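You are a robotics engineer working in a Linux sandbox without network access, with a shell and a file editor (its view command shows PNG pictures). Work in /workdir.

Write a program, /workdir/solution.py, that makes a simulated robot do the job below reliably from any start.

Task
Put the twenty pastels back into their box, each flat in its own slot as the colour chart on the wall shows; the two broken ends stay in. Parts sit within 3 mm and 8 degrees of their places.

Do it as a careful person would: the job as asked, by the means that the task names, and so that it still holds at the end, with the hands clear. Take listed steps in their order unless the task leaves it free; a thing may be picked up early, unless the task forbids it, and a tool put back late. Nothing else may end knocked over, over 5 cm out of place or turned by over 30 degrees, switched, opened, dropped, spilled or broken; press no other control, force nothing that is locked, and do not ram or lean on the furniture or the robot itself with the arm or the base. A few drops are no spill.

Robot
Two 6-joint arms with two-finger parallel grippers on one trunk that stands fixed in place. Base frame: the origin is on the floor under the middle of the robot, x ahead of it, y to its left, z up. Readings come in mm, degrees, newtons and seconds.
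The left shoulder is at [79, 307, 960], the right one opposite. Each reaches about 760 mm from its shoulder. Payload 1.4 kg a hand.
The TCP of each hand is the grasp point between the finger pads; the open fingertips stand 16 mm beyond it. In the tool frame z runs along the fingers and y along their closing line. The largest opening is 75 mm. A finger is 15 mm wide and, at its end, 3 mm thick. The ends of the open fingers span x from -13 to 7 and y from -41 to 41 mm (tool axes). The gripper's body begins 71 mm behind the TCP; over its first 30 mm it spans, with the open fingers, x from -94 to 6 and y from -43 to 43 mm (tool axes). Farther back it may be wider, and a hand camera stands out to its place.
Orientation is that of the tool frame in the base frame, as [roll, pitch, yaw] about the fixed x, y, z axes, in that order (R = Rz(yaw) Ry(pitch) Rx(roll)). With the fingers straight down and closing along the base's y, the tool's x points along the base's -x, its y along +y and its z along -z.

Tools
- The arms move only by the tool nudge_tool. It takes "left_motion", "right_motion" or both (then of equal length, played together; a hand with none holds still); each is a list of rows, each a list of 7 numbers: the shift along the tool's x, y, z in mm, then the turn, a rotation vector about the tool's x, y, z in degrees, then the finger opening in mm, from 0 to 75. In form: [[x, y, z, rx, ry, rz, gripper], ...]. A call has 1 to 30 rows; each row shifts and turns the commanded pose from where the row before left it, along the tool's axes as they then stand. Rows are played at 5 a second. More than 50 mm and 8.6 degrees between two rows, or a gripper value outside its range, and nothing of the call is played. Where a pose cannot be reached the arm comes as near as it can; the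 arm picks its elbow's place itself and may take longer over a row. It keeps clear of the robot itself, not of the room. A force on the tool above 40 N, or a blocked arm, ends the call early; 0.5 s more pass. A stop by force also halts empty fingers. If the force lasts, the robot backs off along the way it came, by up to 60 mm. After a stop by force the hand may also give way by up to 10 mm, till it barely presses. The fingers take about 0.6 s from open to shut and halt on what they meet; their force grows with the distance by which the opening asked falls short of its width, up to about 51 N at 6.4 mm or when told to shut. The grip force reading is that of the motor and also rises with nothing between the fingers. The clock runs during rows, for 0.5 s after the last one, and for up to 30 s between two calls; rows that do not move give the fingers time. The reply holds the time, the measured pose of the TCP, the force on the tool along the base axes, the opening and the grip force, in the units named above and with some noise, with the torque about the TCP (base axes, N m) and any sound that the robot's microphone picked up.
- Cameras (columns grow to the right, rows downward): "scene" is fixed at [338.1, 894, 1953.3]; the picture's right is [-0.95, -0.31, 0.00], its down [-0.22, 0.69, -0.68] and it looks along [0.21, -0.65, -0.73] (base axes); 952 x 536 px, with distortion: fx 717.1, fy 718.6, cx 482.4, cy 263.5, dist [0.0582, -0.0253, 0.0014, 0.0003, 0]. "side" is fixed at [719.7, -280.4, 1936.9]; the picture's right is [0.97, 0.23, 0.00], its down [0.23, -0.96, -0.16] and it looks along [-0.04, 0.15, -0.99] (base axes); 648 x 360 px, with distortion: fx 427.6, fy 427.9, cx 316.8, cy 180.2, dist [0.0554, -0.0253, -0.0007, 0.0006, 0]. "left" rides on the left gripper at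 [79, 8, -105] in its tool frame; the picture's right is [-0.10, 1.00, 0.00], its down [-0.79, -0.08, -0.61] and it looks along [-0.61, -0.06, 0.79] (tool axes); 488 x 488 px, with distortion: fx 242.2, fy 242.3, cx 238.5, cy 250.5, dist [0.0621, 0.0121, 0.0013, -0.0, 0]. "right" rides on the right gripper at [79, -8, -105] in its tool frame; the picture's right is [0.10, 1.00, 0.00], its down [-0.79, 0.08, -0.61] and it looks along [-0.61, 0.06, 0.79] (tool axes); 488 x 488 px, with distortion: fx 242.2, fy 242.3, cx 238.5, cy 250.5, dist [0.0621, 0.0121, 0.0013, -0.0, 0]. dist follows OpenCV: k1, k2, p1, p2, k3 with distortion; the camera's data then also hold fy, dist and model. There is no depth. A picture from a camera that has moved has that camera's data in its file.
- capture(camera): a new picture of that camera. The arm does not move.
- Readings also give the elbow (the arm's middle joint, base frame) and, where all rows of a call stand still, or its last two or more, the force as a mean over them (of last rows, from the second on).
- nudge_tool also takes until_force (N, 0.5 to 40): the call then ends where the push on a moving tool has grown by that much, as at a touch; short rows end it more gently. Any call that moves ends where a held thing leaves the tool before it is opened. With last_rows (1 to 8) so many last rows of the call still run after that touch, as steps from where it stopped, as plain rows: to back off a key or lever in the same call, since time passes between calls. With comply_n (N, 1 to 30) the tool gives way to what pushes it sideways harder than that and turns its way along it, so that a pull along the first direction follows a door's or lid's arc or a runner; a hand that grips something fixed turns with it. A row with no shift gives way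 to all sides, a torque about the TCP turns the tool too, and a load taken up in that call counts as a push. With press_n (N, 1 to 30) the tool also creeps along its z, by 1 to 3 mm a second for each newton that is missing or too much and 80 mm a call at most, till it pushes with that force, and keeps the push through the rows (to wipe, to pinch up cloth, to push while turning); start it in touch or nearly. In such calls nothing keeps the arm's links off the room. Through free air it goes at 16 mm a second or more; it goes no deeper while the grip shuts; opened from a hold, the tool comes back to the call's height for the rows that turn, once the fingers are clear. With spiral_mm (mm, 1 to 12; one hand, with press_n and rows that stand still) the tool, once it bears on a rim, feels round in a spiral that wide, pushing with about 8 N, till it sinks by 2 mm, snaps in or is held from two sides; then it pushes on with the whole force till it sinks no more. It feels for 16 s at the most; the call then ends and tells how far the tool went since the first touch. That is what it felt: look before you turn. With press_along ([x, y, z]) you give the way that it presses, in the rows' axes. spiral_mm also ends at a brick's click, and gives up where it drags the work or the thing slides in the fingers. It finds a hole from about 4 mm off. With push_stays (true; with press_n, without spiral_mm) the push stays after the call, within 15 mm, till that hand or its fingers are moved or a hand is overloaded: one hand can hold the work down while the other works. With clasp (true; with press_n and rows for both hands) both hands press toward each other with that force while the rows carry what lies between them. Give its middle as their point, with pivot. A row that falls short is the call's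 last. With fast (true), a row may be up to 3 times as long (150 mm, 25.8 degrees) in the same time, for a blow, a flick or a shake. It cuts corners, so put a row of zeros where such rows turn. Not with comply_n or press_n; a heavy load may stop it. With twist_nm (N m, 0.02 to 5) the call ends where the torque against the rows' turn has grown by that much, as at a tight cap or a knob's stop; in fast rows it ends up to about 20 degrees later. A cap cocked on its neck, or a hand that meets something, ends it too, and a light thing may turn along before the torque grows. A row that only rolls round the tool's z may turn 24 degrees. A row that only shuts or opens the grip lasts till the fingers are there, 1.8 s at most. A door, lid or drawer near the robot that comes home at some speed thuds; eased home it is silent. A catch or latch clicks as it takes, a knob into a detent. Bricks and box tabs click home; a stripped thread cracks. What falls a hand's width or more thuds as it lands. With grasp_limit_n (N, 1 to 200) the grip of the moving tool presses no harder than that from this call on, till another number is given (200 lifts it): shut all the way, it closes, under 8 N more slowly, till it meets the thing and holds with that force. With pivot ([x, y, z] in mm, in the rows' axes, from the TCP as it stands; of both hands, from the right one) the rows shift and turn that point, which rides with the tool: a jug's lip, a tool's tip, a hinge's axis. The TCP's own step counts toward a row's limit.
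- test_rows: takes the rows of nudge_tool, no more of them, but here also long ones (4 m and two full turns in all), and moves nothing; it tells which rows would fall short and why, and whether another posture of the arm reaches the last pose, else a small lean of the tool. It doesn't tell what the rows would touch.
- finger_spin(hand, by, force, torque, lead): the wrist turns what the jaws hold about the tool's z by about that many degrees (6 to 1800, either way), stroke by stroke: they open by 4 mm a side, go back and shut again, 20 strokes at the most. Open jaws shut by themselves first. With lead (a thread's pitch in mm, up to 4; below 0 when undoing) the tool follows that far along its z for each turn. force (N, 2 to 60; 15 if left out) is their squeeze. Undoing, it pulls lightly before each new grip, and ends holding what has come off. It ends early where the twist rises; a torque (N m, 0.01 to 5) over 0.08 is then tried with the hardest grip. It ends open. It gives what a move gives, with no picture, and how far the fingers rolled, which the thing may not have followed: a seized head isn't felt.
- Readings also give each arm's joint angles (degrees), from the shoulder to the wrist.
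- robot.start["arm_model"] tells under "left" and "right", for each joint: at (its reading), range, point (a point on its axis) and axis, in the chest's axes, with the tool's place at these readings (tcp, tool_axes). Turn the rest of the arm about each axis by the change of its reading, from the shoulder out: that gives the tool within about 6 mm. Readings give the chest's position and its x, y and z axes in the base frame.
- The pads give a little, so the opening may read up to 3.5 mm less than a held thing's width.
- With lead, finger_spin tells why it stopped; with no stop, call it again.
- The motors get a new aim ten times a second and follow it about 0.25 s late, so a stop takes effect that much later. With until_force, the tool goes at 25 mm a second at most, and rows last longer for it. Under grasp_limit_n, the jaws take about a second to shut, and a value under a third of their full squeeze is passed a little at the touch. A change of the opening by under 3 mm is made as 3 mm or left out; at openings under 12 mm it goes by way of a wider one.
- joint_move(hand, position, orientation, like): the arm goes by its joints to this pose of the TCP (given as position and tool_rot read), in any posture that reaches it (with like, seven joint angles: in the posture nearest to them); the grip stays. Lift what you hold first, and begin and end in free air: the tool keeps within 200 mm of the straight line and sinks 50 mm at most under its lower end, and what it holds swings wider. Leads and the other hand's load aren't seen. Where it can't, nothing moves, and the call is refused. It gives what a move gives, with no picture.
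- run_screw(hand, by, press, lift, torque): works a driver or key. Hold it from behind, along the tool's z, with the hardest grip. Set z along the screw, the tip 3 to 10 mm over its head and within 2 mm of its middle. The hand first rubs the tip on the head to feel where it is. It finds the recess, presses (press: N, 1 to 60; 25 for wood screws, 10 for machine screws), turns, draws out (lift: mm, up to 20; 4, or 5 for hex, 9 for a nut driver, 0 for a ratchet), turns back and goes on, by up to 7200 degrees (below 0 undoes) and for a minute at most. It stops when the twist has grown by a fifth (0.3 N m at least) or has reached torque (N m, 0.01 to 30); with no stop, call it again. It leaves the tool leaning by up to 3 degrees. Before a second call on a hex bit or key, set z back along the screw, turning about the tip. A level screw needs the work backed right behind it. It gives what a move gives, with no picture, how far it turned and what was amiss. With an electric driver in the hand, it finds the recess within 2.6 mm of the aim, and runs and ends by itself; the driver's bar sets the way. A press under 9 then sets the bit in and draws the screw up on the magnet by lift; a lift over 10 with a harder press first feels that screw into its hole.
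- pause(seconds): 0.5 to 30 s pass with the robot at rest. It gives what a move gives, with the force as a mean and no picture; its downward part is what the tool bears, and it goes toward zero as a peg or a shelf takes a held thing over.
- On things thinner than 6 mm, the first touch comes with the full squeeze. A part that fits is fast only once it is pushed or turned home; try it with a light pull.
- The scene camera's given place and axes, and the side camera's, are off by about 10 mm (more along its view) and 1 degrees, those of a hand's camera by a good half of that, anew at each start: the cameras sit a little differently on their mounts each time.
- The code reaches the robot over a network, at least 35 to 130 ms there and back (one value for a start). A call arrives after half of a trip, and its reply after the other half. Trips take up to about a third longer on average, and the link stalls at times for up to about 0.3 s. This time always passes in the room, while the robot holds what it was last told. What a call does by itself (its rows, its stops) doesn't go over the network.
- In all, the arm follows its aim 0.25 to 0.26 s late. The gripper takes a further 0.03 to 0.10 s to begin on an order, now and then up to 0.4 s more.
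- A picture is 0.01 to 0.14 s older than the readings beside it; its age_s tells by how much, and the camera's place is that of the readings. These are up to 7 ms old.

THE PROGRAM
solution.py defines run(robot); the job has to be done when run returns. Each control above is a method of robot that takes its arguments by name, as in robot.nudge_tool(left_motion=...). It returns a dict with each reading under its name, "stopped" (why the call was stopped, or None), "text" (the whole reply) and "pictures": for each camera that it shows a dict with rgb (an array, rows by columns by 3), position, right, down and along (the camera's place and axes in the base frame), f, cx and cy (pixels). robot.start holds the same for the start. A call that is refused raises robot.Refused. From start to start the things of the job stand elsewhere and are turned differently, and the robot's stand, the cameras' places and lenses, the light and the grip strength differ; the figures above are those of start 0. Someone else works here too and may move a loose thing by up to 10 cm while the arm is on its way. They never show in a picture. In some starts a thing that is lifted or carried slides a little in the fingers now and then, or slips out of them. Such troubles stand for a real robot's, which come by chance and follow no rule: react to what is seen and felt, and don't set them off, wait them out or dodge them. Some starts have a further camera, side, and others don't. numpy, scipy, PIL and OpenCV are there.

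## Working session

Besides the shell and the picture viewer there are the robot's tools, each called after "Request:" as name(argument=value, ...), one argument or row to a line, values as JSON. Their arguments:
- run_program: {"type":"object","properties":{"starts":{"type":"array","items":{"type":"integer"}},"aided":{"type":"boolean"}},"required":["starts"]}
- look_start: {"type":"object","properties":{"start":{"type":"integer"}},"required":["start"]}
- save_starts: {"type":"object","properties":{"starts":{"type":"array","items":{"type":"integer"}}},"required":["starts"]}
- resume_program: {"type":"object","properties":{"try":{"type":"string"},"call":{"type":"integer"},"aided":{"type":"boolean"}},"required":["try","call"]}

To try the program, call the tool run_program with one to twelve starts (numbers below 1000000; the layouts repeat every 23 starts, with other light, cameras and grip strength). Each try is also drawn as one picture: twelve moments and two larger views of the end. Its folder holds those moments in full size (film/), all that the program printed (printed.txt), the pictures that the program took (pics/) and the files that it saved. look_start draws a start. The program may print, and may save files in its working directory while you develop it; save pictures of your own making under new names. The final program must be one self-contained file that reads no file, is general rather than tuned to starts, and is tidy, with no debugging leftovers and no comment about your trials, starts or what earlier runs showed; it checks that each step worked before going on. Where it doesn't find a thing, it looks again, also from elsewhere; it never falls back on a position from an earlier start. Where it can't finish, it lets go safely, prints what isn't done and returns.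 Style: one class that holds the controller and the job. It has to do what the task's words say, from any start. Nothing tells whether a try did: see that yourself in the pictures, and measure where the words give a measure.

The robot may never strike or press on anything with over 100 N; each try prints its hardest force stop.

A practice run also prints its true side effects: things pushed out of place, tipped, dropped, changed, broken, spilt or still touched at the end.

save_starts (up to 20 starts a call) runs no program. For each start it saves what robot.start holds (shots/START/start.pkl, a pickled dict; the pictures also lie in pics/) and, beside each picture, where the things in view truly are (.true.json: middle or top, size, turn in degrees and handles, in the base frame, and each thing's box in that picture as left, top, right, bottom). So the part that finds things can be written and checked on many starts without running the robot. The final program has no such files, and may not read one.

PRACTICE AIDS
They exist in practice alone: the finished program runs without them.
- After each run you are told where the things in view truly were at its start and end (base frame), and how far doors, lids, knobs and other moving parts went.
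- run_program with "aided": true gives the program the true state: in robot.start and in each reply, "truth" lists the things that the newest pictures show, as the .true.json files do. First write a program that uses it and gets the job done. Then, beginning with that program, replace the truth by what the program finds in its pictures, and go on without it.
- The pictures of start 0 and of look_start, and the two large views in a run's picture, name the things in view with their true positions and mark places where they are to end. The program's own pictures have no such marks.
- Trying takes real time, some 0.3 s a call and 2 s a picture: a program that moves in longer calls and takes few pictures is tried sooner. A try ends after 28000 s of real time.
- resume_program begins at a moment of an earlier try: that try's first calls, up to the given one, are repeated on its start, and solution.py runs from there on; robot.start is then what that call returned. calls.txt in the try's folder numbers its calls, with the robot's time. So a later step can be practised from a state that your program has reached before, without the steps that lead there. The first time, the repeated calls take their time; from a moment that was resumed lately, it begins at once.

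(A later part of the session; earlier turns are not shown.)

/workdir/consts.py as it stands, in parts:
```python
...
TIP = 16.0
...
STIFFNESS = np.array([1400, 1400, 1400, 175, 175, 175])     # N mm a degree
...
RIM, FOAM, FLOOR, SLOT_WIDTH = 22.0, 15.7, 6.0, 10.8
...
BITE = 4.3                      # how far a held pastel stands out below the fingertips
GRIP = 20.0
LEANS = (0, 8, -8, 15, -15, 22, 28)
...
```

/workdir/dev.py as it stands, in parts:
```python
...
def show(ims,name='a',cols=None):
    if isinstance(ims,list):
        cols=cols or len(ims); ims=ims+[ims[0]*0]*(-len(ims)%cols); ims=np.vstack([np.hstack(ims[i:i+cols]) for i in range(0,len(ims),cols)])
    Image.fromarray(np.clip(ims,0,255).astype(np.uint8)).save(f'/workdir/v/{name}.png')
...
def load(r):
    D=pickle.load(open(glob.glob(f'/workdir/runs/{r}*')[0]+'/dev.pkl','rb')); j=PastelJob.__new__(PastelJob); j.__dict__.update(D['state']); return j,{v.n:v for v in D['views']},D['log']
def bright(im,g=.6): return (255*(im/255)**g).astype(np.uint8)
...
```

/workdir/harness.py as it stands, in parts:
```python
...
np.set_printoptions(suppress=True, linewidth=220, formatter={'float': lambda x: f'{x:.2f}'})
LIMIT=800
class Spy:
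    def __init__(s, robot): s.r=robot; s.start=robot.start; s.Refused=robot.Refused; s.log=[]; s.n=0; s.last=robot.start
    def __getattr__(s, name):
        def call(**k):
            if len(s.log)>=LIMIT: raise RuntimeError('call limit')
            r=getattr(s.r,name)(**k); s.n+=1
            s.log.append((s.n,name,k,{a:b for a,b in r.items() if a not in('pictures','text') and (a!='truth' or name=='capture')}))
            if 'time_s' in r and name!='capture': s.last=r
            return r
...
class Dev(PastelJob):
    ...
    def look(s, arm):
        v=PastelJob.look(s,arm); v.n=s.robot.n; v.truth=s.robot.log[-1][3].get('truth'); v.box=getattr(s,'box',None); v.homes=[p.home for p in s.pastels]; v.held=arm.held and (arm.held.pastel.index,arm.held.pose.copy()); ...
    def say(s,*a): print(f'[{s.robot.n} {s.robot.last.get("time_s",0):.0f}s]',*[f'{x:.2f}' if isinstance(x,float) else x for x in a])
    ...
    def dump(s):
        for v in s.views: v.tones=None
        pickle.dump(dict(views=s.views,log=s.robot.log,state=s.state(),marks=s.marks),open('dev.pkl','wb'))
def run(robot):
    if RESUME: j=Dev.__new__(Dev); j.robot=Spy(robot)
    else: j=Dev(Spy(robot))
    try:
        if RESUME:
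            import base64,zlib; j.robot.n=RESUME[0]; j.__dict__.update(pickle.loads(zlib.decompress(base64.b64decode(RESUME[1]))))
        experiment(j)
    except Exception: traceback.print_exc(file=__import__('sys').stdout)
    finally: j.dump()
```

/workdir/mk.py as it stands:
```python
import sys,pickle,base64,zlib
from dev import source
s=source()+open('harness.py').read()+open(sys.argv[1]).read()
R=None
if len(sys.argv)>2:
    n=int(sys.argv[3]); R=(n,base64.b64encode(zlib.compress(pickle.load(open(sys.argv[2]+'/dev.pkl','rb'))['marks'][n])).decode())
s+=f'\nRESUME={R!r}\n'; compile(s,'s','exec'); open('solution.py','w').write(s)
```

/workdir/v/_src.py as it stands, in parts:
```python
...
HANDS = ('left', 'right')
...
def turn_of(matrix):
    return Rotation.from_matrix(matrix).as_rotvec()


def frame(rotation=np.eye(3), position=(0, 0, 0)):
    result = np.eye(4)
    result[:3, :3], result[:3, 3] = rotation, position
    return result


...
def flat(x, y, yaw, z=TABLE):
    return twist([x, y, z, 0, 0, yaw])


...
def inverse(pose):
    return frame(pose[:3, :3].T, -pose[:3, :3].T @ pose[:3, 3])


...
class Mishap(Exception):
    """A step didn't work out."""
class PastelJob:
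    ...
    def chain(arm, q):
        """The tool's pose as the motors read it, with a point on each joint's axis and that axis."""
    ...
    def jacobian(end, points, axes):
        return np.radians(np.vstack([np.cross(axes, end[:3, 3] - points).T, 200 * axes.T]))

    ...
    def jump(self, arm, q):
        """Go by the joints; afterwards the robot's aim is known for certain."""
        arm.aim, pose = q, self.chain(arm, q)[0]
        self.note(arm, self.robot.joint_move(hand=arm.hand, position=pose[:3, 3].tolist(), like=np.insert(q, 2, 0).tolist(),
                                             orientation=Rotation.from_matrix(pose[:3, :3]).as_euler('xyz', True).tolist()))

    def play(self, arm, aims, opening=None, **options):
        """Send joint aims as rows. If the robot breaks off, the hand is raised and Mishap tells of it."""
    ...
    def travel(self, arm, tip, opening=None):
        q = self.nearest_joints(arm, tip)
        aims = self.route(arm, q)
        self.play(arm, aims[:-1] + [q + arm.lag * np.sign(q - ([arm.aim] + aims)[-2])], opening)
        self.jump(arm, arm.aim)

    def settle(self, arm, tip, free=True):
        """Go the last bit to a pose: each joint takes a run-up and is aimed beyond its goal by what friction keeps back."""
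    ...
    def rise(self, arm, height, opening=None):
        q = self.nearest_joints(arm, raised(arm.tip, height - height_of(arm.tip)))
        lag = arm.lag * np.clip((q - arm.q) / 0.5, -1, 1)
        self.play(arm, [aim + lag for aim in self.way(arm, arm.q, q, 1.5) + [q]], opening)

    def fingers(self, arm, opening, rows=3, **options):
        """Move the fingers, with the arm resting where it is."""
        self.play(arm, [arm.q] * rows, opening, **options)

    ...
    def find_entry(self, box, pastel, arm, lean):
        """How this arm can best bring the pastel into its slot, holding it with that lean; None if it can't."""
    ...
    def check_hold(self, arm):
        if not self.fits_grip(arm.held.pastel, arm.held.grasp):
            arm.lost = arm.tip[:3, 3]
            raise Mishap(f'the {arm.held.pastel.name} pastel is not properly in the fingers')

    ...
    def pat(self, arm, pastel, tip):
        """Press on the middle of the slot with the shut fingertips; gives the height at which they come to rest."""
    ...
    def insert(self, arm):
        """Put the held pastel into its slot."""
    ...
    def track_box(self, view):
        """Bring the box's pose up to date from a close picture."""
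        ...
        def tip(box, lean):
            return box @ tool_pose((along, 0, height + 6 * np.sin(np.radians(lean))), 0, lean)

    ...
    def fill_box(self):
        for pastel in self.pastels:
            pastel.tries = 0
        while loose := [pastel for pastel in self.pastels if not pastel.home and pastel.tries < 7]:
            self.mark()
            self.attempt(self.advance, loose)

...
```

```bash
cd /workdir && cat > t55.py <<'EOF'
from dev import *
j,V,L=load(sys.argv[1]); a0,a1=int(sys.argv[2]),int(sys.argv[3])
for n,name,k,r in L:
    if not a0<=n<=a1: continue
    ex=[(a,b) for a,b in r.items() if not any(a.endswith(x) for x in('_position','tool_rot','wrist_force','_torque','gripper_width','gripper_force','joint angles','_elbow','time_s','chest position','chest axes','truth','z of','mean force')) and b is not None]
    h='left' if 'left_motion' in k or k.get('hand')=='left' or k.get('camera')=='left' else 'right'
    print(n,name,h,len(k.get(h+'_motion',[])),k.get(h+'_motion',[[0]])[-1][-1],k.get('grasp_limit_n',''),r.get(h+'_position'),r.get(h+'_gripper_width'),r.get(h+'_gripper_force'),r.get(h+'_wrist_force'),ex or '')
EOF
python3 t55.py 015_start116 128 136; python3 - <<'EOF'
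import sys; sys.path.insert(0,'/workdir')
from dev import *
for s in range(112,118):
    j,V,L=load(f'015_start{s}')
    for n,name,k,r in L:
        ex=[(a,b) for a,b in r.items() if not any(a.endswith(x) for x in('_position','tool_rot','wrist_force','_torque','gripper_width','gripper_force','joint angles','_elbow','time_s','chest position','chest axes','truth','z of','mean force')) and b is not None]
        if ex: print(s,n,name,str(ex)[:200])
    g=[(r[h+'_gripper_force']) for n,name,k,r in L for h in HANDS if 'grasp_limit_n' in k and h+'_motion' in k]
    print(s,'grip force',np.round(g,1)[:12])
j,V,L=load('015_start116'); print([n for n in V if 125<n<185])
show([bright(V[131].rgb)[100:400,90:390],bright(V[180].rgb)[100:400,90:390],bright(V[181].rgb)[100:400,90:390]] if 180 in V and 181 in V else [bright(V[131].rgb)[100:400,90:390],bright(V[181].rgb)[100:400,90:390]])
EOF
```

```text
128 nudge_tool left 30 30.0  [539.9, 131.9, 870.4] 29.6 0.1 [-10.8, 5.8, -1.9] 
129 nudge_tool left 9 30.0  [512.9, -18.7, 820.7] 29.6 0.0 [-1.2, -0.3, 2.0] 
130 joint_move left 0 0  [514.9, -19.6, 817.1] 29.6 0.0 [-3.6, 4.4, 2.2] 
131 capture left 0 0  None None None None [('taken', '')]
132 nudge_tool left 9 30.0  [516.8, -20.6, 788.6] 29.6 0.1 [0.6, -0.4, 2.7] 
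133 nudge_tool left 7 0.0 20.0 [517.4, -20.1, 789.5] 4.3 0.1 [1.5, -2.7, -0.2] [('heard', 'crash')]
134 nudge_tool left 3 30.0  [517.6, -19.7, 789.5] 30.0 0.1 [-0.6, -0.8, 0.5] 
135 nudge_tool left 7 30.0  [516.7, -15.2, 836.3] 30.0 0.1 [-1.6, 0.8, -2.3] 
136 nudge_tool left 30 30.0  [401.0, 417.9, 927.5] 30.0 0.0 [7.2, 1.4, 1.0] 
112 5 capture [('taken', '')]
112 8 capture [('taken', '')]
112 11 capture [('taken', '')]
112 14 capture [('taken', '')]
112 17 capture [('taken', '')]
112 20 capture [('taken', '')]
112 23 capture [('taken', '')]
112 26 capture [('taken', '')]
112 29 capture [('taken', '')]
112 32 capture [('taken', '')]
112 35 capture [('taken', '')]
112 38 capture [('taken', '')]
112 43 capture [('taken', '')]
112 46 capture [('taken', '')]
112 49 capture [('taken', '')]
112 52 capture [('taken', '')]
112 55 capture [('taken', '')]
112 58 capture [('taken', '')]
112 61 capture [('taken', '')]
112 64 capture [('taken', '')]
112 67 capture [('taken', '')]
112 70 capture [('taken', '')]
112 73 capture [('taken', '')]
112 76 capture [('taken', '')]
112 81 capture [('taken', '')]
112 84 capture [('taken', '')]
112 95 capture [('taken', '')]
112 106 capture [('taken', '')]
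112 121 capture [('taken', '')]
112 134 capture [('taken', '')]
112 145 capture [('taken', '')]
112 150 capture [('taken', '')]
112 161 capture [('taken', '')]
112 164 capture [('taken', '')]
112 170 capture [('taken', '')]
112 182 capture [('taken', '')]
112 190 capture [('taken', '')]
112 195 capture [('taken', '')]
112 200 capture [('taken', '')]
112 212 capture [('taken', '')]
112 218 capture [('taken', '')]
112 243 capture [('taken', '')]
112 251 capture [('taken', '')]
112 254 capture [('taken', '')]
112 257 capture [('taken', '')]
112 262 capture [('taken', '')]
112 265 capture [('taken', '')]
112 276 capture [('taken', '')]
112 285 capture [('taken', '')]
112 293 capture [('taken', '')]
112 300 capture [('taken', '')]
112 303 capture [('taken', '')]
112 308 capture [('taken', '')]
112 318 capture [('taken', '')]
112 326 capture [('taken', '')]
112 329 capture [('taken', '')]
112 336 capture [('taken', '')]
112 341 capture [('taken', '')]
112 352 capture [('taken', '')]
112 358 capture [('taken', '')]
112 369 capture [('taken', '')]
112 372 capture [('taken', '')]
112 378 capture [('taken', '')]
112 390 capture [('taken', '')]
112 409 capture [('taken', '')]
112 415 capture [('taken', '')]
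112 425 capture [('taken', '')]
112 436 capture [('taken', '')]
112 442 capture [('taken', '')]
112 452 capture [('taken', '')]
112 460 capture [('taken', '')]
112 473 capture [('taken', '')]
112 480 capture [('taken', '')]
112 492 capture [('taken', '')]
112 498 capture [('taken', '')]
112 501 capture [('taken', '')]
112 511 capture [('taken', '')]
112 516 capture [('taken', '')]
112 524 capture [('taken', '')]
112 534 capture [('taken', '')]
112 542 capture [('taken', '')]
112 547 capture [('taken', '')]
112 557 capture [('taken', '')]
112 562 capture [('taken', '')]
112 567 capture [('taken', '')]
112 573 capture [('taken', '')]
112 581 capture [('taken', '')]
112 584 capture [('taken', '')]
112 592 capture [('taken', '')]
112 595 capture [('taken', '')]
112 600 capture [('taken', '')]
112 603 capture [('taken', '')]
112 610 capture [('taken', '')]
112 621 capture [('taken', '')]
112 627 capture [('taken', '')]
112 630 capture [('taken', '')]
112 635 capture [('taken', '')]
112 638 capture [('taken', '')]
112 643 capture [('taken', '')]
112 656 capture [('taken', '')]
112 662 capture [('taken', '')]
112 667 capture [('taken', '')]
112 672 capture [('taken', '')]
112 683 capture [('taken', '')]
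112 690 capture [('taken', '')]
112 695 capture [('taken', '')]
112 698 capture [('taken', '')]
112 701 capture [('taken', '')]
112 711 capture [('taken', '')]
112 726 capture [('taken', '')]
112 732 capture [('taken', '')]
112 735 capture [('taken', '')]
112 745 capture [('taken', '')]
112 758 capture [('taken', '')]
112 764 capture [('taken', '')]
112 767 capture [('taken', '')]
112 772 capture [('taken', '')]
112 775 capture [('taken', '')]
112 780 capture [('taken', '')]
112 785 capture [('taken', '')]
112 795 capture [('taken', '')]
112 grip force [ 32.90  34.90  35.90  34.10  34.30  35.00  34.00  33.00  35.60  34.40   8.90  34.70]
113 5 capture [('taken', '')]
113 8 capture [('taken', '')]
113 11 capture [('taken', '')]
113 14 capture [('taken', '')]
113 17 capture [('taken', '')]
113 20 capture [('taken', '')]
113 23 capture [('taken', '')]
113 26 capture [('taken', '')]
113 29 capture [('taken', '')]
113 32 capture [('taken', '')]
113 35 capture [('taken', '')]
113 38 capture [('taken', '')]
113 43 capture [('taken', '')]
113 46 capture [('taken', '')]
113 49 capture [('taken', '')]
113 52 capture [('taken', '')]
113 55 capture [('taken', '')]
113 58 capture [('taken', '')]
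113 61 capture [('taken', '')]
113 64 capture [('taken', '')]
113 67 capture [('taken', '')]
113 70 capture [('taken', '')]
113 73 capture [('taken', '')]
113 76 capture [('taken', '')]
113 79 capture [('taken', '')]
113 90 capture [('taken', '')]
113 103 capture [('taken', '')]
113 116 capture [('taken', '')]
113 129 capture [('taken', '')]
113 140 capture [('taken', '')]
113 143 capture [('taken', '')]
113 146 capture [('taken', '')]
113 149 capture [('taken', '')]
113 152 capture [('taken', '')]
113 155 capture [('taken', '')]
113 164 capture [('taken', '')]
113 167 capture [('taken', '')]
113 173 capture [('taken', '')]
113 176 capture [('taken', '')]
113 189 capture [('taken', '')]
113 192 capture [('taken', '')]
113 201 capture [('taken', '')]
113 207 capture [('taken', '')]
113 210 capture [('taken', '')]
113 219 capture [('taken', '')]
113 222 capture [('taken', '')]
113 237 capture [('taken', '')]
113 243 capture [('taken', '')]
113 246 capture [('taken', '')]
113 253 capture [('taken', '')]
113 256 capture [('taken', '')]
113 259 capture [('taken', '')]
113 262 capture [('taken', '')]
113 265 capture [('taken', '')]
113 274 capture [('taken', '')]
113 284 capture [('taken', '')]
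113 287 capture [('taken', '')]
113 292 capture [('taken', '')]
113 299 capture [('taken', '')]
113 302 capture [('taken', '')]
113 313 capture [('taken', '')]
113 319 capture [('taken', '')]
113 330 capture [('taken', '')]
113 341 capture [('taken', '')]
113 352 capture [('taken', '')]
113 358 capture [('taken', '')]
113 366 capture [('taken', '')]
113 369 capture [('taken', '')]
113 377 capture [('taken', '')]
113 402 capture [('taken', '')]
113 408 capture [('taken', '')]
113 416 capture [('taken', '')]
113 419 capture [('taken', '')]
113 425 capture [('taken', '')]
113 430 capture [('taken', '')]
113 433 capture [('taken', '')]
113 436 capture [('taken', '')]
113 441 capture [('taken', '')]
113 446 capture [('taken', '')]
113 459 capture [('taken', '')]
113 465 capture [('taken', '')]
113 470 capture [('taken', '')]
113 475 capture [('taken', '')]
113 488 capture [('taken', '')]
113 501 capture [('taken', '')]
113 508 capture [('taken', '')]
113 511 capture [('taken', '')]
113 514 capture [('taken', '')]
113 525 capture [('taken', '')]
113 530 capture [('taken', '')]
113 536 capture [('taken', '')]
113 550 capture [('taken', '')]
113 558 capture [('taken', '')]
113 561 capture [('taken', '')]
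113 584 capture [('taken', '')]
113 590 capture [('taken', '')]
113 595 capture [('taken', '')]
113 602 capture [('taken', '')]
113 612 capture [('taken', '')]
113 618 capture [('taken', '')]
113 623 capture [('taken', '')]
113 628 capture [('taken', '')]
113 638 capture [('taken', '')]
113 644 capture [('taken', '')]
113 655 capture [('taken', '')]
113 664 capture [('taken', '')]
113 667 capture [('taken', '')]
113 672 capture [('taken', '')]
113 681 capture [('taken', '')]
113 693 capture [('taken', '')]
113 699 capture [('taken', '')]
113 702 capture [('taken', '')]
113 707 capture [('taken', '')]
113 712 capture [('taken', '')]
113 723 capture [('taken', '')]
113 731 capture [('taken', '')]
113 741 capture [('taken', '')]
113 749 capture [('taken', '')]
113 759 capture [('taken', '')]
113 765 capture [('taken', '')]
113 775 capture [('taken', '')]
113 781 capture [('taken', '')]
113 795 capture [('taken', '')]
113 grip force [ 21.20  33.40  33.00  33.50  33.30  33.80  33.40  33.30  32.10  33.80  34.20  34.10]
114 5 capture [('taken', '')]
114 8 capture [('taken', '')]
114 11 capture [('taken', '')]
114 14 capture [('taken', '')]
114 17 capture [('taken', '')]
114 20 capture [('taken', '')]
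114 23 capture [('taken', '')]
114 26 capture [('taken', '')]
114 29 capture [('taken', '')]
114 32 capture [('taken', '')]
114 35 capture [('taken', '')]
114 38 capture [('taken', '')]
114 43 capture [('taken', '')]
114 46 capture [('taken', '')]
114 49 capture [('taken', '')]
114 52 capture [('taken', '')]
114 55 capture [('taken', '')]
114 58 capture [('taken', '')]
114 61 capture [('taken', '')]
114 64 capture [('taken', '')]
114 67 capture [('taken', '')]
114 70 capture [('taken', '')]
114 73 capture [('taken', '')]
114 76 capture [('taken', '')]
114 79 capture [('taken', '')]
114 92 capture [('taken', '')]
114 103 capture [('taken', '')]
114 117 capture [('taken', '')]
114 128 capture [('taken', '')]
114 143 capture [('taken', '')]
114 146 capture [('taken', '')]
114 155 capture [('taken', '')]
114 158 capture [('taken', '')]
114 166 capture [('taken', '')]
114 171 capture [('taken', '')]
114 174 capture [('taken', '')]
114 177 capture [('taken', '')]
114 180 capture [('taken', '')]
114 190 capture [('taken', '')]
114 196 capture [('taken', '')]
114 201 capture [('taken', '')]
114 206 capture [('taken', '')]
114 217 capture [('taken', '')]
114 223 capture [('taken', '')]
114 228 capture [('taken', '')]
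114 233 capture [('taken', '')]
114 244 capture [('taken', '')]
114 250 capture [('taken', '')]
114 253 capture [('taken', '')]
114 258 capture [('taken', '')]
114 268 capture [('taken', '')]
114 274 capture [('taken', '')]
114 285 capture [('taken', '')]
114 292 capture [('taken', '')]
114 297 capture [('taken', '')]
114 304 capture [('taken', '')]
114 316 capture [('taken', '')]
114 322 capture [('taken', '')]
114 329 capture [('taken', '')]
114 334 capture [('taken', '')]
114 339 capture [('taken', '')]
114 352 capture [('taken', '')]
114 360 capture [('taken', '')]
114 370 capture [('taken', '')]
114 378 capture [('taken', '')]
114 383 capture [('taken', '')]
114 388 capture [('taken', '')]
114 393 capture [('taken', '')]
114 402 capture [('taken', '')]
114 412 capture [('taken', '')]
114 422 capture [('taken', '')]
114 427 capture [('taken', '')]
114 430 capture [('taken', '')]
114 440 capture [('taken', '')]
114 448 capture [('taken', '')]
114 451 capture [('taken', '')]
114 461 capture [('taken', '')]
114 469 capture [('taken', '')]
114 474 capture [('taken', '')]
114 479 capture [('taken', '')]
114 488 capture [('taken', '')]
114 491 capture [('taken', '')]
114 501 capture [('taken', '')]
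114 509 capture [('taken', '')]
114 522 capture [('taken', '')]
114 529 capture [('taken', '')]
114 534 capture [('taken', '')]
114 557 capture [('taken', '')]
114 563 capture [('taken', '')]
114 577 capture [('taken', '')]
114 584 capture [('taken', '')]
114 599 capture [('taken', '')]
114 606 capture [('taken', '')]
114 611 capture [('taken', '')]
114 616 capture [('taken', '')]
114 630 capture [('taken', '')]
114 636 capture [('taken', '')]
114 641 capture [('taken', '')]
114 644 capture [('taken', '')]
114 647 capture [('taken', '')]
114 652 capture [('taken', '')]
114 657 capture [('taken', '')]
114 668 capture [('taken', '')]
114 676 capture [('taken', '')]
114 687 capture [('taken', '')]
114 700 capture [('taken', '')]
114 703 capture [('taken', '')]
114 713 capture [('taken', '')]
114 719 capture [('taken', '')]
114 724 capture [('taken', '')]
114 729 capture [('taken', '')]
114 740 capture [('taken', '')]
114 746 capture [('taken', '')]
114 749 capture [('taken', '')]
114 754 capture [('taken', '')]
114 765 capture [('taken', '')]
114 774 capture [('taken', '')]
114 777 capture [('taken', '')]
114 780 capture [('taken', '')]
114 785 capture [('taken', '')]
114 792 capture [('taken', '')]
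114 grip force [ 31.70  32.80  33.00  32.60  29.60  33.80  31.40  31.80  32.20  31.10  32.00  32.10]
115 5 capture [('taken', '')]
115 8 capture [('taken', '')]
115 11 capture [('taken', '')]
115 14 capture [('taken', '')]
115 17 capture [('taken', '')]
115 20 capture [('taken', '')]
115 23 capture [('taken', '')]
115 26 capture [('taken', '')]
115 29 capture [('taken', '')]
115 32 capture [('taken', '')]
115 35 capture [('taken', '')]
115 38 capture [('taken', '')]
115 43 capture [('taken', '')]
115 46 capture [('taken', '')]
115 49 capture [('taken', '')]
115 52 capture [('taken', '')]
115 55 capture [('taken', '')]
115 58 capture [('taken', '')]
115 61 capture [('taken', '')]
115 64 capture [('taken', '')]
115 67 capture [('taken', '')]
115 70 capture [('taken', '')]
115 73 capture [('taken', '')]
115 76 capture [('taken', '')]
115 79 capture [('taken', '')]
115 82 capture [('taken', '')]
115 95 capture [('taken', '')]
115 106 capture [('taken', '')]
115 117 capture [('taken', '')]
115 128 capture [('taken', '')]
115 141 capture [('taken', '')]
115 144 capture [('taken', '')]
115 153 capture [('taken', '')]
115 156 capture [('taken', '')]
115 162 capture [('taken', '')]
115 165 capture [('taken', '')]
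115 172 capture [('taken', '')]
115 182 capture [('taken', '')]
115 188 capture [('taken', '')]
115 198 capture [('taken', '')]
115 204 capture [('taken', '')]
115 214 capture [('taken', '')]
115 226 capture [('taken', '')]
115 229 capture [('taken', '')]
115 234 capture [('taken', '')]
115 239 capture [('taken', '')]
115 251 capture [('taken', '')]
115 257 capture [('taken', '')]
115 267 capture [('taken', '')]
115 275 capture [('taken', '')]
115 278 capture [('taken', '')]
115 285 capture [('taken', '')]
115 290 capture [('taken', '')]
115 301 capture [('taken', '')]
115 311 capture [('taken', '')]
115 322 capture [('taken', '')]
115 331 capture [('taken', '')]
115 336 capture [('taken', '')]
115 339 capture [('taken', '')]
115 344 capture [('taken', '')]
115 347 capture [('taken', '')]
115 350 capture [('taken', '')]
115 353 capture [('taken', '')]
115 363 capture [('taken', '')]
115 366 capture [('taken', '')]
115 369 capture [('taken', '')]
115 372 capture [('taken', '')]
115 375 capture [('taken', '')]
115 380 capture [('taken', '')]
115 385 capture [('taken', '')]
115 390 capture [('taken', '')]
115 395 capture [('taken', '')]
115 400 capture [('taken', '')]
115 405 capture [('taken', '')]
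115 409 capture [('taken', '')]
115 416 capture [('taken', '')]
115 419 capture [('taken', '')]
115 422 capture [('taken', '')]
115 425 capture [('taken', '')]
115 428 capture [('taken', '')]
115 433 capture [('taken', '')]
115 438 capture [('taken', '')]
115 443 capture [('taken', '')]
115 448 capture [('taken', '')]
115 453 capture [('taken', '')]
115 458 capture [('taken', '')]
115 463 capture [('taken', '')]
115 466 capture [('taken', '')]
115 469 capture [('taken', '')]
115 472 capture [('taken', '')]
115 475 capture [('taken', '')]
115 478 capture [('taken', '')]
115 481 capture [('taken', '')]
115 484 capture [('taken', '')]
115 487 capture [('taken', '')]
115 490 capture [('taken', '')]
115 493 capture [('taken', '')]
115 496 capture [('taken', '')]
115 501 capture [('taken', '')]
115 504 capture [('taken', '')]
115 507 capture [('taken', '')]
115 510 capture [('taken', '')]
115 513 capture [('taken', '')]
115 516 capture [('taken', '')]
115 519 capture [('taken', '')]
115 522 capture [('taken', '')]
115 525 capture [('taken', '')]
115 528 capture [('taken', '')]
115 531 capture [('taken', '')]
115 534 capture [('taken', '')]
115 539 capture [('taken', '')]
115 544 capture [('taken', '')]
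115 549 capture [('taken', '')]
115 554 capture [('taken', '')]
115 559 capture [('taken', '')]
115 564 capture [('taken', '')]
115 569 capture [('taken', '')]
115 572 capture [('taken', '')]
115 575 capture [('taken', '')]
115 578 capture [('taken', '')]
115 581 capture [('taken', '')]
115 584 capture [('taken', '')]
115 587 capture [('taken', '')]
115 590 capture [('taken', '')]
115 593 capture [('taken', '')]
115 596 capture [('taken', '')]
115 599 capture [('taken', '')]
115 602 capture [('taken', '')]
115 607 capture [('taken', '')]
115 610 capture [('taken', '')]
115 613 capture [('taken', '')]
115 616 capture [('taken', '')]
115 619 capture [('taken', '')]
115 622 capture [('taken', '')]
115 625 capture [('taken', '')]
115 628 capture [('taken', '')]
115 631 capture [('taken', '')]
115 634 capture [('taken', '')]
115 637 capture [('taken', '')]
115 640 capture [('taken', '')]
115 645 capture [('taken', '')]
115 650 capture [('taken', '')]
115 655 capture [('taken', '')]
115 660 capture [('taken', '')]
115 665 capture [('taken', '')]
115 670 capture [('taken', '')]
115 675 capture [('taken', '')]
115 678 capture [('taken', '')]
115 681 capture [('taken', '')]
115 684 capture [('taken', '')]
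115 687 capture [('taken', '')]
115 690 capture [('taken', '')]
115 693 capture [('taken', '')]
115 696 capture [('taken', '')]
115 699 capture [('taken', '')]
115 702 capture [('taken', '')]
115 705 capture [('taken', '')]
115 708 capture [('taken', '')]
115 713 capture [('taken', '')]
115 716 capture [('taken', '')]
115 719 capture [('taken', '')]
115 722 capture [('taken', '')]
115 725 capture [('taken', '')]
115 728 capture [('taken', '')]
115 731 capture [('taken', '')]
115 734 capture [('taken', '')]
115 737 capture [('taken', '')]
115 740 capture [('taken', '')]
115 743 capture [('taken', '')]
115 746 capture [('taken', '')]
115 749 capture [('taken', '')]
115 757 capture [('taken', '')]
115 761 nudge_tool [('heard', 'thud')]
115 767 capture [('taken', '')]
115 773 capture [('taken', '')]
115 783 capture [('taken', '')]
115 791 capture [('taken', '')]
115 798 capture [('taken', '')]
115 grip force [ 18.70  16.90  25.20  26.20  23.50  19.50  24.90  23.90  24.60  25.40  25.80  23.40]
116 5 capture [('taken', '')]
116 8 capture [('taken', '')]
116 11 capture [('taken', '')]
116 14 capture [('taken', '')]
116 17 capture [('taken', '')]
116 20 capture [('taken', '')]
116 23 capture [('taken', '')]
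116 26 capture [('taken', '')]
116 29 capture [('taken', '')]
116 32 capture [('taken', '')]
116 35 capture [('taken', '')]
116 38 capture [('taken', '')]
116 43 capture [('taken', '')]
116 46 capture [('taken', '')]
116 49 capture [('taken', '')]
116 52 capture [('taken', '')]
116 55 capture [('taken', '')]
116 58 capture [('taken', '')]
116 61 capture [('taken', '')]
116 64 capture [('taken', '')]
116 67 capture [('taken', '')]
116 70 capture [('taken', '')]
116 73 capture [('taken', '')]
116 76 capture [('taken', '')]
116 79 capture [('taken', '')]
116 91 capture [('taken', '')]
116 104 capture [('taken', '')]
116 117 capture [('taken', '')]
116 131 capture [('taken', '')]
116 133 nudge_tool [('heard', 'crash')]
116 141 capture [('taken', '')]
116 155 capture [('taken', '')]
116 169 capture [('taken', '')]
116 172 capture [('taken', '')]
116 175 capture [('taken', '')]
116 181 capture [('taken', '')]
116 187 capture [('taken', '')]
116 190 capture [('taken', '')]
116 193 capture [('taken', '')]
116 199 capture [('taken', '')]
116 205 capture [('taken', '')]
116 208 capture [('taken', '')]
116 211 capture [('taken', '')]
116 217 capture [('taken', '')]
116 223 capture [('taken', '')]
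116 226 capture [('taken', '')]
116 235 capture [('taken', '')]
116 238 capture [('taken', '')]
116 241 capture [('taken', '')]
116 244 capture [('taken', '')]
116 247 capture [('taken', '')]
116 250 capture [('taken', '')]
116 253 capture [('taken', '')]
116 258 capture [('taken', '')]
116 261 capture [('taken', '')]
116 264 capture [('taken', '')]
116 267 capture [('taken', '')]
116 270 capture [('taken', '')]
116 273 capture [('taken', '')]
116 276 capture [('taken', '')]
116 279 capture [('taken', '')]
116 282 capture [('taken', '')]
116 285 capture [('taken', '')]
116 288 capture [('taken', '')]
116 291 capture [('taken', '')]
116 296 capture [('taken', '')]
116 299 capture [('taken', '')]
116 302 capture [('taken', '')]
116 305 capture [('taken', '')]
116 308 capture [('taken', '')]
116 311 capture [('taken', '')]
116 314 capture [('taken', '')]
116 317 capture [('taken', '')]
116 320 capture [('taken', '')]
116 323 capture [('taken', '')]
116 326 capture [('taken', '')]
116 329 capture [('taken', '')]
116 332 capture [('taken', '')]
116 335 capture [('taken', '')]
116 338 capture [('taken', '')]
116 341 capture [('taken', '')]
116 344 capture [('taken', '')]
116 347 capture [('taken', '')]
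116 352 capture [('taken', '')]
116 355 capture [('taken', '')]
116 358 capture [('taken', '')]
116 361 capture [('taken', '')]
116 364 capture [('taken', '')]
116 367 capture [('taken', '')]
116 370 capture [('taken', '')]
116 373 capture [('taken', '')]
116 376 capture [('taken', '')]
116 379 capture [('taken', '')]
116 382 capture [('taken', '')]
116 385 capture [('taken', '')]
116 390 capture [('taken', '')]
116 393 capture [('taken', '')]
116 396 capture [('taken', '')]
116 399 capture [('taken', '')]
116 402 capture [('taken', '')]
116 405 capture [('taken', '')]
116 408 capture [('taken', '')]
116 411 capture [('taken', '')]
116 414 capture [('taken', '')]
116 417 capture [('taken', '')]
116 420 capture [('taken', '')]
116 423 capture [('taken', '')]
116 426 capture [('taken', '')]
116 429 capture [('taken', '')]
116 432 capture [('taken', '')]
116 435 capture [('taken', '')]
116 438 capture [('taken', '')]
116 441 capture [('taken', '')]
116 446 capture [('taken', '')]
116 449 capture [('taken', '')]
116 452 capture [('taken', '')]
116 455 capture [('taken', '')]
116 458 capture [('taken', '')]
116 461 capture [('taken', '')]
116 464 capture [('taken', '')]
116 467 capture [('taken', '')]
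116 470 capture [('taken', '')]
116 473 capture [('taken', '')]
116 476 capture [('taken', '')]
116 479 capture [('taken', '')]
116 484 capture [('taken', '')]
116 487 capture [('taken', '')]
116 490 capture [('taken', '')]
116 493 capture [('taken', '')]
116 496 capture [('taken', '')]
116 499 capture [('taken', '')]
116 502 capture [('taken', '')]
116 505 capture [('taken', '')]
116 508 capture [('taken', '')]
116 511 capture [('taken', '')]
116 514 capture [('taken', '')]
116 517 capture [('taken', '')]
116 520 capture [('taken', '')]
116 523 capture [('taken', '')]
116 526 capture [('taken', '')]
116 529 capture [('taken', '')]
116 532 capture [('taken', '')]
116 535 capture [('taken', '')]
116 540 capture [('taken', '')]
116 543 capture [('taken', '')]
116 546 capture [('taken', '')]
116 549 capture [('taken', '')]
116 552 capture [('taken', '')]
116 555 capture [('taken', '')]
116 558 capture [('taken', '')]
116 561 capture [('taken', '')]
116 564 capture [('taken', '')]
116 567 capture [('taken', '')]
116 570 capture [('taken', '')]
116 573 capture [('taken', '')]
116 578 capture [('taken', '')]
116 581 capture [('taken', '')]
116 584 capture [('taken', '')]
116 587 capture [('taken', '')]
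116 590 capture [('taken', '')]
116 593 capture [('taken', '')]
116 596 capture [('taken', '')]
116 599 capture [('taken', '')]
116 602 capture [('taken', '')]
116 605 capture [('taken', '')]
116 608 capture [('taken', '')]
116 611 capture [('taken', '')]
116 614 capture [('taken', '')]
116 617 capture [('taken', '')]
116 620 capture [('taken', '')]
116 623 capture [('taken', '')]
116 626 capture [('taken', '')]
116 629 capture [('taken', '')]
116 634 capture [('taken', '')]
116 637 capture [('taken', '')]
116 640 capture [('taken', '')]
116 643 capture [('taken', '')]
116 646 capture [('taken', '')]
116 649 capture [('taken', '')]
116 652 capture [('taken', '')]
116 655 capture [('taken', '')]
116 658 capture [('taken', '')]
116 661 capture [('taken', '')]
116 664 capture [('taken', '')]
116 667 capture [('taken', '')]
116 672 capture [('taken', '')]
116 675 capture [('taken', '')]
116 678 capture [('taken', '')]
116 681 capture [('taken', '')]
116 684 capture [('taken', '')]
116 687 capture [('taken', '')]
116 690 capture [('taken', '')]
116 693 capture [('taken', '')]
116 696 capture [('taken', '')]
116 699 capture [('taken', '')]
116 702 capture [('taken', '')]
116 705 capture [('taken', '')]
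116 708 capture [('taken', '')]
116 711 capture [('taken', '')]
116 714 capture [('taken', '')]
116 717 capture [('taken', '')]
116 720 capture [('taken', '')]
116 723 capture [('taken', '')]
116 728 capture [('taken', '')]
116 731 capture [('taken', '')]
116 734 capture [('taken', '')]
116 737 capture [('taken', '')]
116 740 capture [('taken', '')]
116 743 capture [('taken', '')]
116 746 capture [('taken', '')]
116 749 capture [('taken', '')]
116 752 capture [('taken', '')]
116 755 capture [('taken', '')]
116 758 capture [('taken', '')]
116 761 capture [('taken', '')]
116 766 capture [('taken', '')]
116 769 capture [('taken', '')]
116 772 capture [('taken', '')]
116 775 capture [('taken', '')]
116 778 capture [('taken', '')]
116 781 capture [('taken', '')]
116 784 capture [('taken', '')]
116 787 capture [('taken', '')]
116 790 capture [('taken', '')]
116 793 capture [('taken', '')]
116 796 capture [('taken', '')]
116 799 capture [('taken', '')]
116 grip force [ 30.00  33.90  35.40  35.90   0.10  33.40  36.00]
117 5 capture [('taken', '')]
117 8 capture [('taken', '')]
117 11 capture [('taken', '')]
117 14 capture [('taken', '')]
117 17 capture [('taken', '')]
117 20 capture [('taken', '')]
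117 23 capture [('taken', '')]
117 26 capture [('taken', '')]
117 29 capture [('taken', '')]
117 32 capture [('taken', '')]
117 35 capture [('taken', '')]
117 38 capture [('taken', '')]
117 43 capture [('taken', '')]
117 46 capture [('taken', '')]
117 49 capture [('taken', '')]
117 52 capture [('taken', '')]
117 55 capture [('taken', '')]
117 58 capture [('taken', '')]
117 61 capture [('taken', '')]
117 64 capture [('taken', '')]
117 67 capture [('taken', '')]
117 70 capture [('taken', '')]
117 73 capture [('taken', '')]
117 76 capture [('taken', '')]
117 79 capture [('taken', '')]
117 90 capture [('taken', '')]
117 101 capture [('taken', '')]
117 114 capture [('taken', '')]
117 131 capture [('taken', '')]
117 148 capture [('taken', '')]
117 151 capture [('taken', '')]
117 164 capture [('taken', '')]
117 167 capture [('taken', '')]
117 177 capture [('taken', '')]
117 188 capture [('taken', '')]
117 197 capture [('taken', '')]
117 200 capture [('taken', '')]
117 209 capture [('taken', '')]
117 219 capture [('taken', '')]
117 225 capture [('taken', '')]
117 235 capture [('taken', '')]
117 245 capture [('taken', '')]
117 250 capture [('taken', '')]
117 257 capture [('taken', '')]
117 262 capture [('taken', '')]
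117 272 capture [('taken', '')]
117 278 capture [('taken', '')]
117 285 capture [('taken', '')]
117 296 capture [('taken', '')]
117 304 capture [('taken', '')]
117 309 capture [('taken', '')]
117 326 capture [('taken', '')]
117 339 capture [('taken', '')]
117 347 capture [('taken', '')]
117 352 capture [('taken', '')]
117 360 capture [('taken', '')]
117 363 capture [('taken', '')]
117 372 capture [('taken', '')]
117 384 capture [('taken', '')]
117 390 capture [('taken', '')]
117 401 capture [('taken', '')]
117 408 capture [('taken', '')]
117 411 capture [('taken', '')]
117 423 capture [('taken', '')]
117 432 capture [('taken', '')]
117 437 capture [('taken', '')]
117 442 capture [('taken', '')]
117 453 capture [('taken', '')]
117 458 capture [('taken', '')]
117 464 capture [('taken', '')]
117 478 capture [('taken', '')]
117 484 capture [('taken', '')]
117 495 capture [('taken', '')]
117 505 capture [('taken', '')]
117 515 capture [('taken', '')]
117 521 capture [('taken', '')]
117 524 capture [('taken', '')]
117 527 capture [('taken', '')]
117 532 capture [('taken', '')]
117 544 capture [('taken', '')]
117 552 capture [('taken', '')]
117 563 capture [('taken', '')]
117 566 capture [('taken', '')]
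117 576 capture [('taken', '')]
117 581 capture [('taken', '')]
117 587 capture [('taken', '')]
117 592 capture [('taken', '')]
117 597 capture [('taken', '')]
117 604 capture [('taken', '')]
117 607 capture [('taken', '')]
117 620 capture [('taken', '')]
117 626 capture [('taken', '')]
117 639 capture [('taken', '')]
117 645 capture [('taken', '')]
117 672 capture [('taken', '')]
117 678 capture [('taken', '')]
117 683 capture [('taken', '')]
117 692 capture [('taken', '')]
117 695 capture [('taken', '')]
117 698 capture [('taken', '')]
117 701 capture [('taken', '')]
117 709 capture [('taken', '')]
117 712 capture [('taken', '')]
117 719 capture [('taken', '')]
117 722 capture [('taken', '')]
117 732 capture [('taken', '')]
117 741 capture [('taken', '')]
117 748 capture [('taken', '')]
117 753 capture [('taken', '')]
117 767 capture [('taken', '')]
117 775 capture [('taken', '')]
117 778 capture [('taken', '')]
117 785 capture [('taken', '')]
117 788 capture [('taken', '')]
117 793 capture [('taken', '')]
117 grip force [ 22.50  23.40  24.20  22.10  19.80  31.70  18.00  25.90  26.20  25.40  26.00  23.80]
[131, 141, 155, 169, 172, 175, 181]
```

View /workdir/v/a.png

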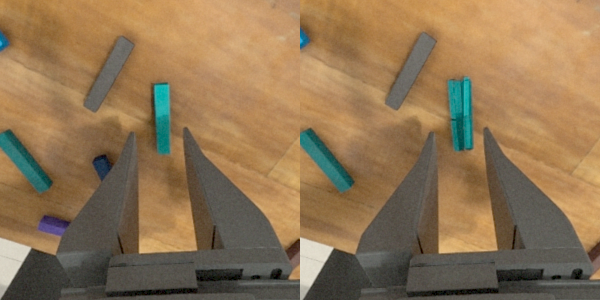

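```bash
cd /workdir
sed -i "s/'truth','z of','mean force'/'truth','z of','mean force','taken'/" t55.py
cat > t56.py <<'EOF'
import re,sys,glob,numpy as np
np.set_printoptions(suppress=True,linewidth=200,formatter={'float':lambda x:f'{x:5.1f}'})
def nums(s): return [float(x) for x in re.findall(r'-?\d+\.\d+',s)]
def parse(run):
    D=[];P=[]
    for f in sorted(glob.glob(f'runs/{run}*/printed.txt')):
        st=f.split('start')[1].split('/')[0]; cur=None
        for l in open(f):
            m=re.match(r'\[(\d+) (\d+)s\]\s+(\w+)(.*)',l)
            if not m: continue
            n,w,rest=int(m[1]),m[3],m[4]
            if w=='INSERT': cur=re.match(r' (.*) (left|right) (-?\d+)',rest).groups(); k=0
            elif w=='dip': d=dict(st=st,n=n,who=cur,k=k,v=nums(rest),ok=False); D.append(d); k+=1
            elif w=='slide': D[-1]['ok']=True; P.append(dict(D[-1],slide=nums(rest)))
            elif w=='press': P[-1]['press']=nums(rest)
            elif w=='PAT': P[-1]['pat']=nums(rest)[0]
            elif w=='box' and P and 'press' in P[-1] and 'after' not in P[-1] and 'drift' in rest: P[-1]['after']=nums(rest)
    return D,[p for p in P if 'press' in p]
if __name__=='__main__':
    D,P=parse(sys.argv[1])
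    A=np.array([d['v'][:3] for d in D]); first=np.array([d['k']==0 for d in D]); ok=np.array([d['ok'] for d in D])
    print(len(D),'dips ok',ok.mean().round(2),'first',ok[first].mean().round(2),'mean',A[first].mean(0),A[~first].mean(0),'sd',A[first].std(0),A[~first].std(0))
    print('depth hist',np.histogram(A[:,2],[-9,-1,0,.5,.9,1.5,2,2.5,3,3.5,4,5,20])[0])
    good=np.array([p['press'][3]<16.9 for p in P]); print(len(P),'presses ok',good.mean().round(2))
    X=np.array([p['v'][:3]+p['slide'][:3] for p in P])
    for i,name in enumerate(['g','h','depth','sg','sh','sdepth']):
        e=np.quantile(X[:,i],[0,.2,.4,.6,.8,1]); b=np.clip(np.searchsorted(e,X[:,i])-1,0,4)
        print(name,e,[good[b==k].mean().round(2) for k in range(5)])
    print('mid hist',np.histogram([p['press'][3] for p in P],np.arange(9,25))[0])
    print('pat',np.sort([p['pat'] for p in P if 'pat' in p]))
    for st in sorted({p['st'] for p in P}):
        for h in('left','right'):
            g=[x for p,x in zip(P,good) if p['st']==st and p['who'][1]==h]
            if g: print(st,h,sum(g),len(g),end='; ')
EOF
python3 t56.py 015
```

```text
402 dips ok 0.37 first 0.46 mean [  2.7   4.3   1.8] [  2.6   4.0   1.0] sd [  1.2   1.7   2.0] [  1.3   2.1   2.5]
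depth hist [63 17 43 36 40 41 45 36 29 22 18 12]
147 presses ok 0.37
g [  0.9   1.8   2.2   2.8   3.4   4.7] [np.float64(0.39), np.float64(0.38), np.float64(0.43), np.float64(0.28), np.float64(0.4)]
h [  2.1   3.7   4.3   4.6   5.3   7.2] [np.float64(0.3), np.float64(0.34), np.float64(0.33), np.float64(0.39), np.float64(0.5)]
depth [  0.9   1.4   1.8   2.2   2.6   3.3] [np.float64(0.37), np.float64(0.23), np.float64(0.38), np.float64(0.37), np.float64(0.53)]
sg [ -7.2  -3.1  -2.1  -0.8   0.3   4.4] [np.float64(0.27), np.float64(0.45), np.float64(0.41), np.float64(0.45), np.float64(0.3)]
sh [ -4.5  -1.9  -1.2  -0.3   0.6   6.5] [np.float64(0.47), np.float64(0.53), np.float64(0.39), np.float64(0.28), np.float64(0.2)]
sdepth [ -1.2   1.1   1.8   2.6   3.2   4.9] [np.float64(0.17), np.float64(0.45), np.float64(0.59), np.float64(0.34), np.float64(0.33)]
mid hist [ 0  0  1 11 18 11 12  3 24 38 14 11  4  0  0]
pat [ 11.4  13.7  13.8  13.9  13.9  14.1  14.1  14.2  14.2  14.2  14.2  14.3  14.3  14.3  14.4  14.4  14.4  14.4  14.4  14.4  14.5  14.5  14.5  14.6  14.6  14.6  14.7  14.7  14.7  14.8  14.8  14.9  14.9
  14.9  14.9  14.9  15.0  15.0  15.0  15.1  15.2  15.2  15.2  15.2  15.2  15.3  15.4  15.6  16.6  17.3  17.4  19.3  20.1  20.4]
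112 left 7 8; 112 right 5 24; 113 left 1 1; 113 right 7 24; 114 left 7 30; 114 right 7 12; 115 right 9 16; 117 left 6 14; 117 right 6 18; 
```

```bash
cd /workdir
cat > t57.py <<'EOF'
from t56 import *
import re
D,P=parse(sys.argv[1])
corner={}
for f in glob.glob(f'runs/{sys.argv[1]}*/printed.txt'):
    st=f.split('start')[1].split('/')[0]
    for l in open(f):
        m=re.match(r'\[(\d+) .*INSERT.*(\[.*\])',l)
        if m: corner.setdefault(st,[]).append((int(m[1]),np.array(nums(m[2]))))
R=[]
for p in P:
    if p['press'][3]>=16.9 and 'after' in p:
        c=[c for n,c in corner[p['st']] if n<p['n']][-1]
        sh=np.array(p['after'][:2])*c
        R.append([*p['v'][:3],*p['press'][:2],*sh,*(np.array(p['press'][:2])+sh),p['after'][2],p['press'][3]])
R=np.array(R); R=R[np.abs(R[:,5:7]).max(1)<12]
print(len(R),'cols: g h depth | press g h | box moved g h | rel g h | dyaw mid')
print('mean',R.mean(0)); print('sd  ',R.std(0))
print(R[::3])
print('rel h hist',np.histogram(R[:,8],np.arange(-4,10))[0]); print('rel g hist',np.histogram(R[:,7],np.arange(-6,8))[0])
EOF
python3 t57.py 015
```

```text
91 cols: g h depth | press g h | box moved g h | rel g h | dyaw mid
mean [  2.5   4.4   1.9  -2.7  -1.5   1.6   1.7  -1.1   0.2   0.2  18.7]
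sd   [  0.8   1.0   0.6   3.0   2.7   2.7   2.5   4.0   3.3   0.8   1.1]
[[  2.7   4.8   2.2  -5.8  -7.0   3.9   1.4  -1.9  -5.6   1.7  18.4]
 [  3.6   3.1   1.5  -2.4  -1.6  -0.3  -0.5  -2.7  -2.0   0.1  18.0]
 [  2.1   4.1   1.5  -5.1  -3.2   4.0   3.3  -1.1   0.1  -1.1  18.6]
 [  2.2   4.5   1.0  -6.0  -3.9  -5.2   6.8 -11.2   2.9  -0.2  20.9]
 [  2.9   4.4   1.1  -5.5  -1.5  -0.8   7.3  -6.3   5.8   0.6  16.9]
 [  3.1   4.9   2.2  -2.5   1.1   4.1  -1.0   1.6   0.0  -1.2  18.9]
 [  3.0   3.9   2.8  -2.5  -0.9  -3.2   7.0  -5.7   6.2  -0.0  18.1]
 [  3.7   3.1   0.9   0.6  -3.0   0.8   3.6   1.4   0.5  -0.5  21.3]
 [  1.9   4.1   2.7  -1.5   0.5   2.3  -2.6   0.8  -2.1   0.7  17.1]
 [  1.8   4.5   2.8  -0.1  -0.9   0.8   4.6   0.7   3.7  -0.7  17.9]
 [  2.4   3.4   2.8  -3.5  -2.6   3.3   2.9  -0.2   0.2   1.0  18.0]
 [  1.4   4.0   3.0  -0.9   0.1   8.5   2.3   7.6   2.4   1.8  17.2]
 [  1.6   3.4   1.3  -9.4  -1.1   1.9   4.6  -7.5   3.5  -0.6  18.0]
 [  1.8   4.5   2.8  -1.0   0.2   1.1   1.4   0.1   1.6   0.5  17.9]
 [  2.4   4.1   2.2  -0.8   1.1   0.6   0.2  -0.2   1.4   0.2  18.2]
 [  3.2   4.4   1.7   0.5  -0.1  -1.2   0.2  -0.7   0.1  -0.2  18.8]
 [  3.9   4.1   1.8   1.9   1.8  -0.3   1.4   1.6   3.2   0.3  18.5]
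 [  3.3   5.4   1.8   2.8  -3.7  -0.0   1.4   2.8  -2.3  -0.2  19.2]
 [  2.9   4.7   1.9   0.2   1.2   2.9  -2.5   3.1  -1.3   0.5  19.2]
 [  1.8   3.7   1.7  -4.4  -1.7   2.0   3.5  -2.4   1.7  -0.4  20.8]
 [  2.7   5.8   1.8  -5.8  -3.4   0.2   1.3  -5.6  -2.1   0.3  18.4]
 [  1.2   4.6   2.2  -2.3  -0.6   0.5   0.2  -1.8  -0.4   0.0  18.2]
 [  2.1   2.4   2.0  -4.7  -2.0   2.9   6.5  -1.8   4.4  -0.8  18.8]
 [  2.1   4.9   1.5  -5.1  -3.9   1.1   2.4  -4.0  -1.5   1.1  20.4]
 [  1.9   5.2   2.8  -3.2  -2.6  -0.4  -0.7  -3.6  -3.4   0.1  20.6]
 [  2.1   4.6   1.5  -6.0  -5.5   8.4   6.3   2.5   0.8  -2.2  18.6]
 [  1.4   4.5   1.2  -5.7  -3.6  -3.2   0.2  -8.9  -3.4   0.1  21.1]
 [  3.6   4.0   2.4   1.1   3.6  -5.0   2.4  -3.9   6.0   0.2  18.2]
 [  3.4   5.0   2.1   2.2  -0.5  -1.4  -0.8   0.8  -1.4   0.3  20.4]
 [  3.6   5.5   1.2  -2.5  -1.1   3.5   0.1   1.0  -0.9   0.2  19.2]
 [  2.6   4.2   2.4  -0.2  -2.6   0.7   5.2   0.4   2.7   1.0  17.7]]
rel h hist [ 5  6 11  8 14  8  9  6  7  3  2  1  0]
rel g hist [ 5  4  8  3  7 12 18 11  5  4  1  0  0]
```

```bash
cd /workdir && sed -i 's/^GRIP = 20.0/GRIP = 7.0/' consts.py && python3 - <<'EOF'
s=open('harness.py').read()
s=s.replace("    except Exception: traceback.print_exc(file=__import__('sys').stdout)","    except Limit: print('call limit')\n    except Exception: traceback.print_exc(file=__import__('sys').stdout)\n    finally_=0")
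s=s.replace("\n    finally_=0\n    finally: j.dump()","\n    finally: j.dump()")
s=s.replace("raise RuntimeError('call limit')","raise Limit()").replace("LIMIT=800\n","LIMIT=800\nclass Limit(Exception): pass\n")
s=s.replace("    finally: j.dump()","    finally: j.dump(); print('\\n'.join(['.'*60]*30))")
s=s.replace("            if 'time_s' in r","            if r.get('heard'): print(f'[{s.n} 0s] HEARD',r['heard'])\n            if 'time_s' in r")
open('harness.py','w').write(s)
EOF
cat > x6.py <<'EOF'

LIMIT=330
def press(j,arm,force,q0):
    end,points,axes=j.chain(arm,q0)
    slope=j.jacobian(end@frame(position=(0,0,TIP)),points,axes)
    sink=np.r_[np.linalg.solve(slope[:3,:3],(0,0,-1)),0,0,0]
    goal=q0+arm.lag*np.sign(sink)*(0,1,1,0,0,0)+np.degrees(-force*slope[2])/STIFFNESS
    j.play(arm,list(np.linspace(arm.aim,goal,5)[1:])+[goal]*2)
def insert(j,arm):
    pastel,grasp=arm.held.pastel,arm.held.grasp
    hold=arm.held.pose@flat(0,0,grasp.turn,0)
    entry=j.find_entry(j.box,pastel,arm,grasp.lean)
    yaw=90*np.sign(entry.pose[1,0])
    j.say('INSERT',pastel.name,arm.hand,grasp.lean,j.robot.last[arm.hand+'_gripper_force'])
    def pose(rise): return j.box@flat(*pastel.slot,yaw,FOAM+5+rise)
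    def rep(what):
        P=inverse(j.box)@arm.tip@hold
        j.say('  ',what,'off',P[:2,3]-pastel.slot,'mid',P[2,3],'rot',np.degrees(turn_of(P[:3,:3]@flat(0,0,-yaw)[:3,:3])),'w',arm.width,'F',np.array(j.robot.last[arm.hand+'_wrist_force'])); return P
    j.travel(arm,pose(18)@inverse(hold))
    for attempt in range(4):
        if attempt: j.rise(arm,FOAM+22)
        j.check_hold(arm); j.track_box(j.look(arm))
        j.settle(arm,pose(-1.5)@inverse(hold),False); rep('land'); q0=arm.q
        for force in (3,6,10):
            press(j,arm,force,q0); P=rep(f'F{force}')
            if P[2,3]<13.3: break
        j.look(arm)
        if P[2,3]<15.5: break
    else:
        j.rise(arm,FOAM+22); raise Mishap('no go')
    j.box=j.box@flat(*(P[:2,3]-pastel.slot),0,0); tip=arm.tip
    j.fingers(arm,15); arm.held=None
    height=j.pat(arm,pastel,tip); j.say('PAT',pastel.name,height,'middle',P[2,3],'attempt',attempt); pastel.home=True
Dev.insert=insert
def experiment(j):
    for a in j.arms: j.jump(a,a.q)
    j.fill_box()
EOF
python3 - <<'EOF'
import pickle
for s in (112,113,114,115,117): print(s,sorted(pickle.load(open(f'/workdir/runs/015_start{s}/dev.pkl','rb'))['marks'])[:4]) if 0 else None
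import sys; sys.path.insert(0,'/workdir')
from dev import *
for s in (112,113,114,115,117): print(s,sorted(pickle.load(open(f'/workdir/runs/015_start{s}/dev.pkl','rb'))['marks'])[:4])
EOF
python3 mk.py x6.py runs/015_start114 155
```

```text
112 [150, 161, 179, 209]
113 [155, 164, 198, 234]
114 [146, 155, 187, 214]
115 [144, 153, 179, 195]
117 [151, 164, 194, 216]
```

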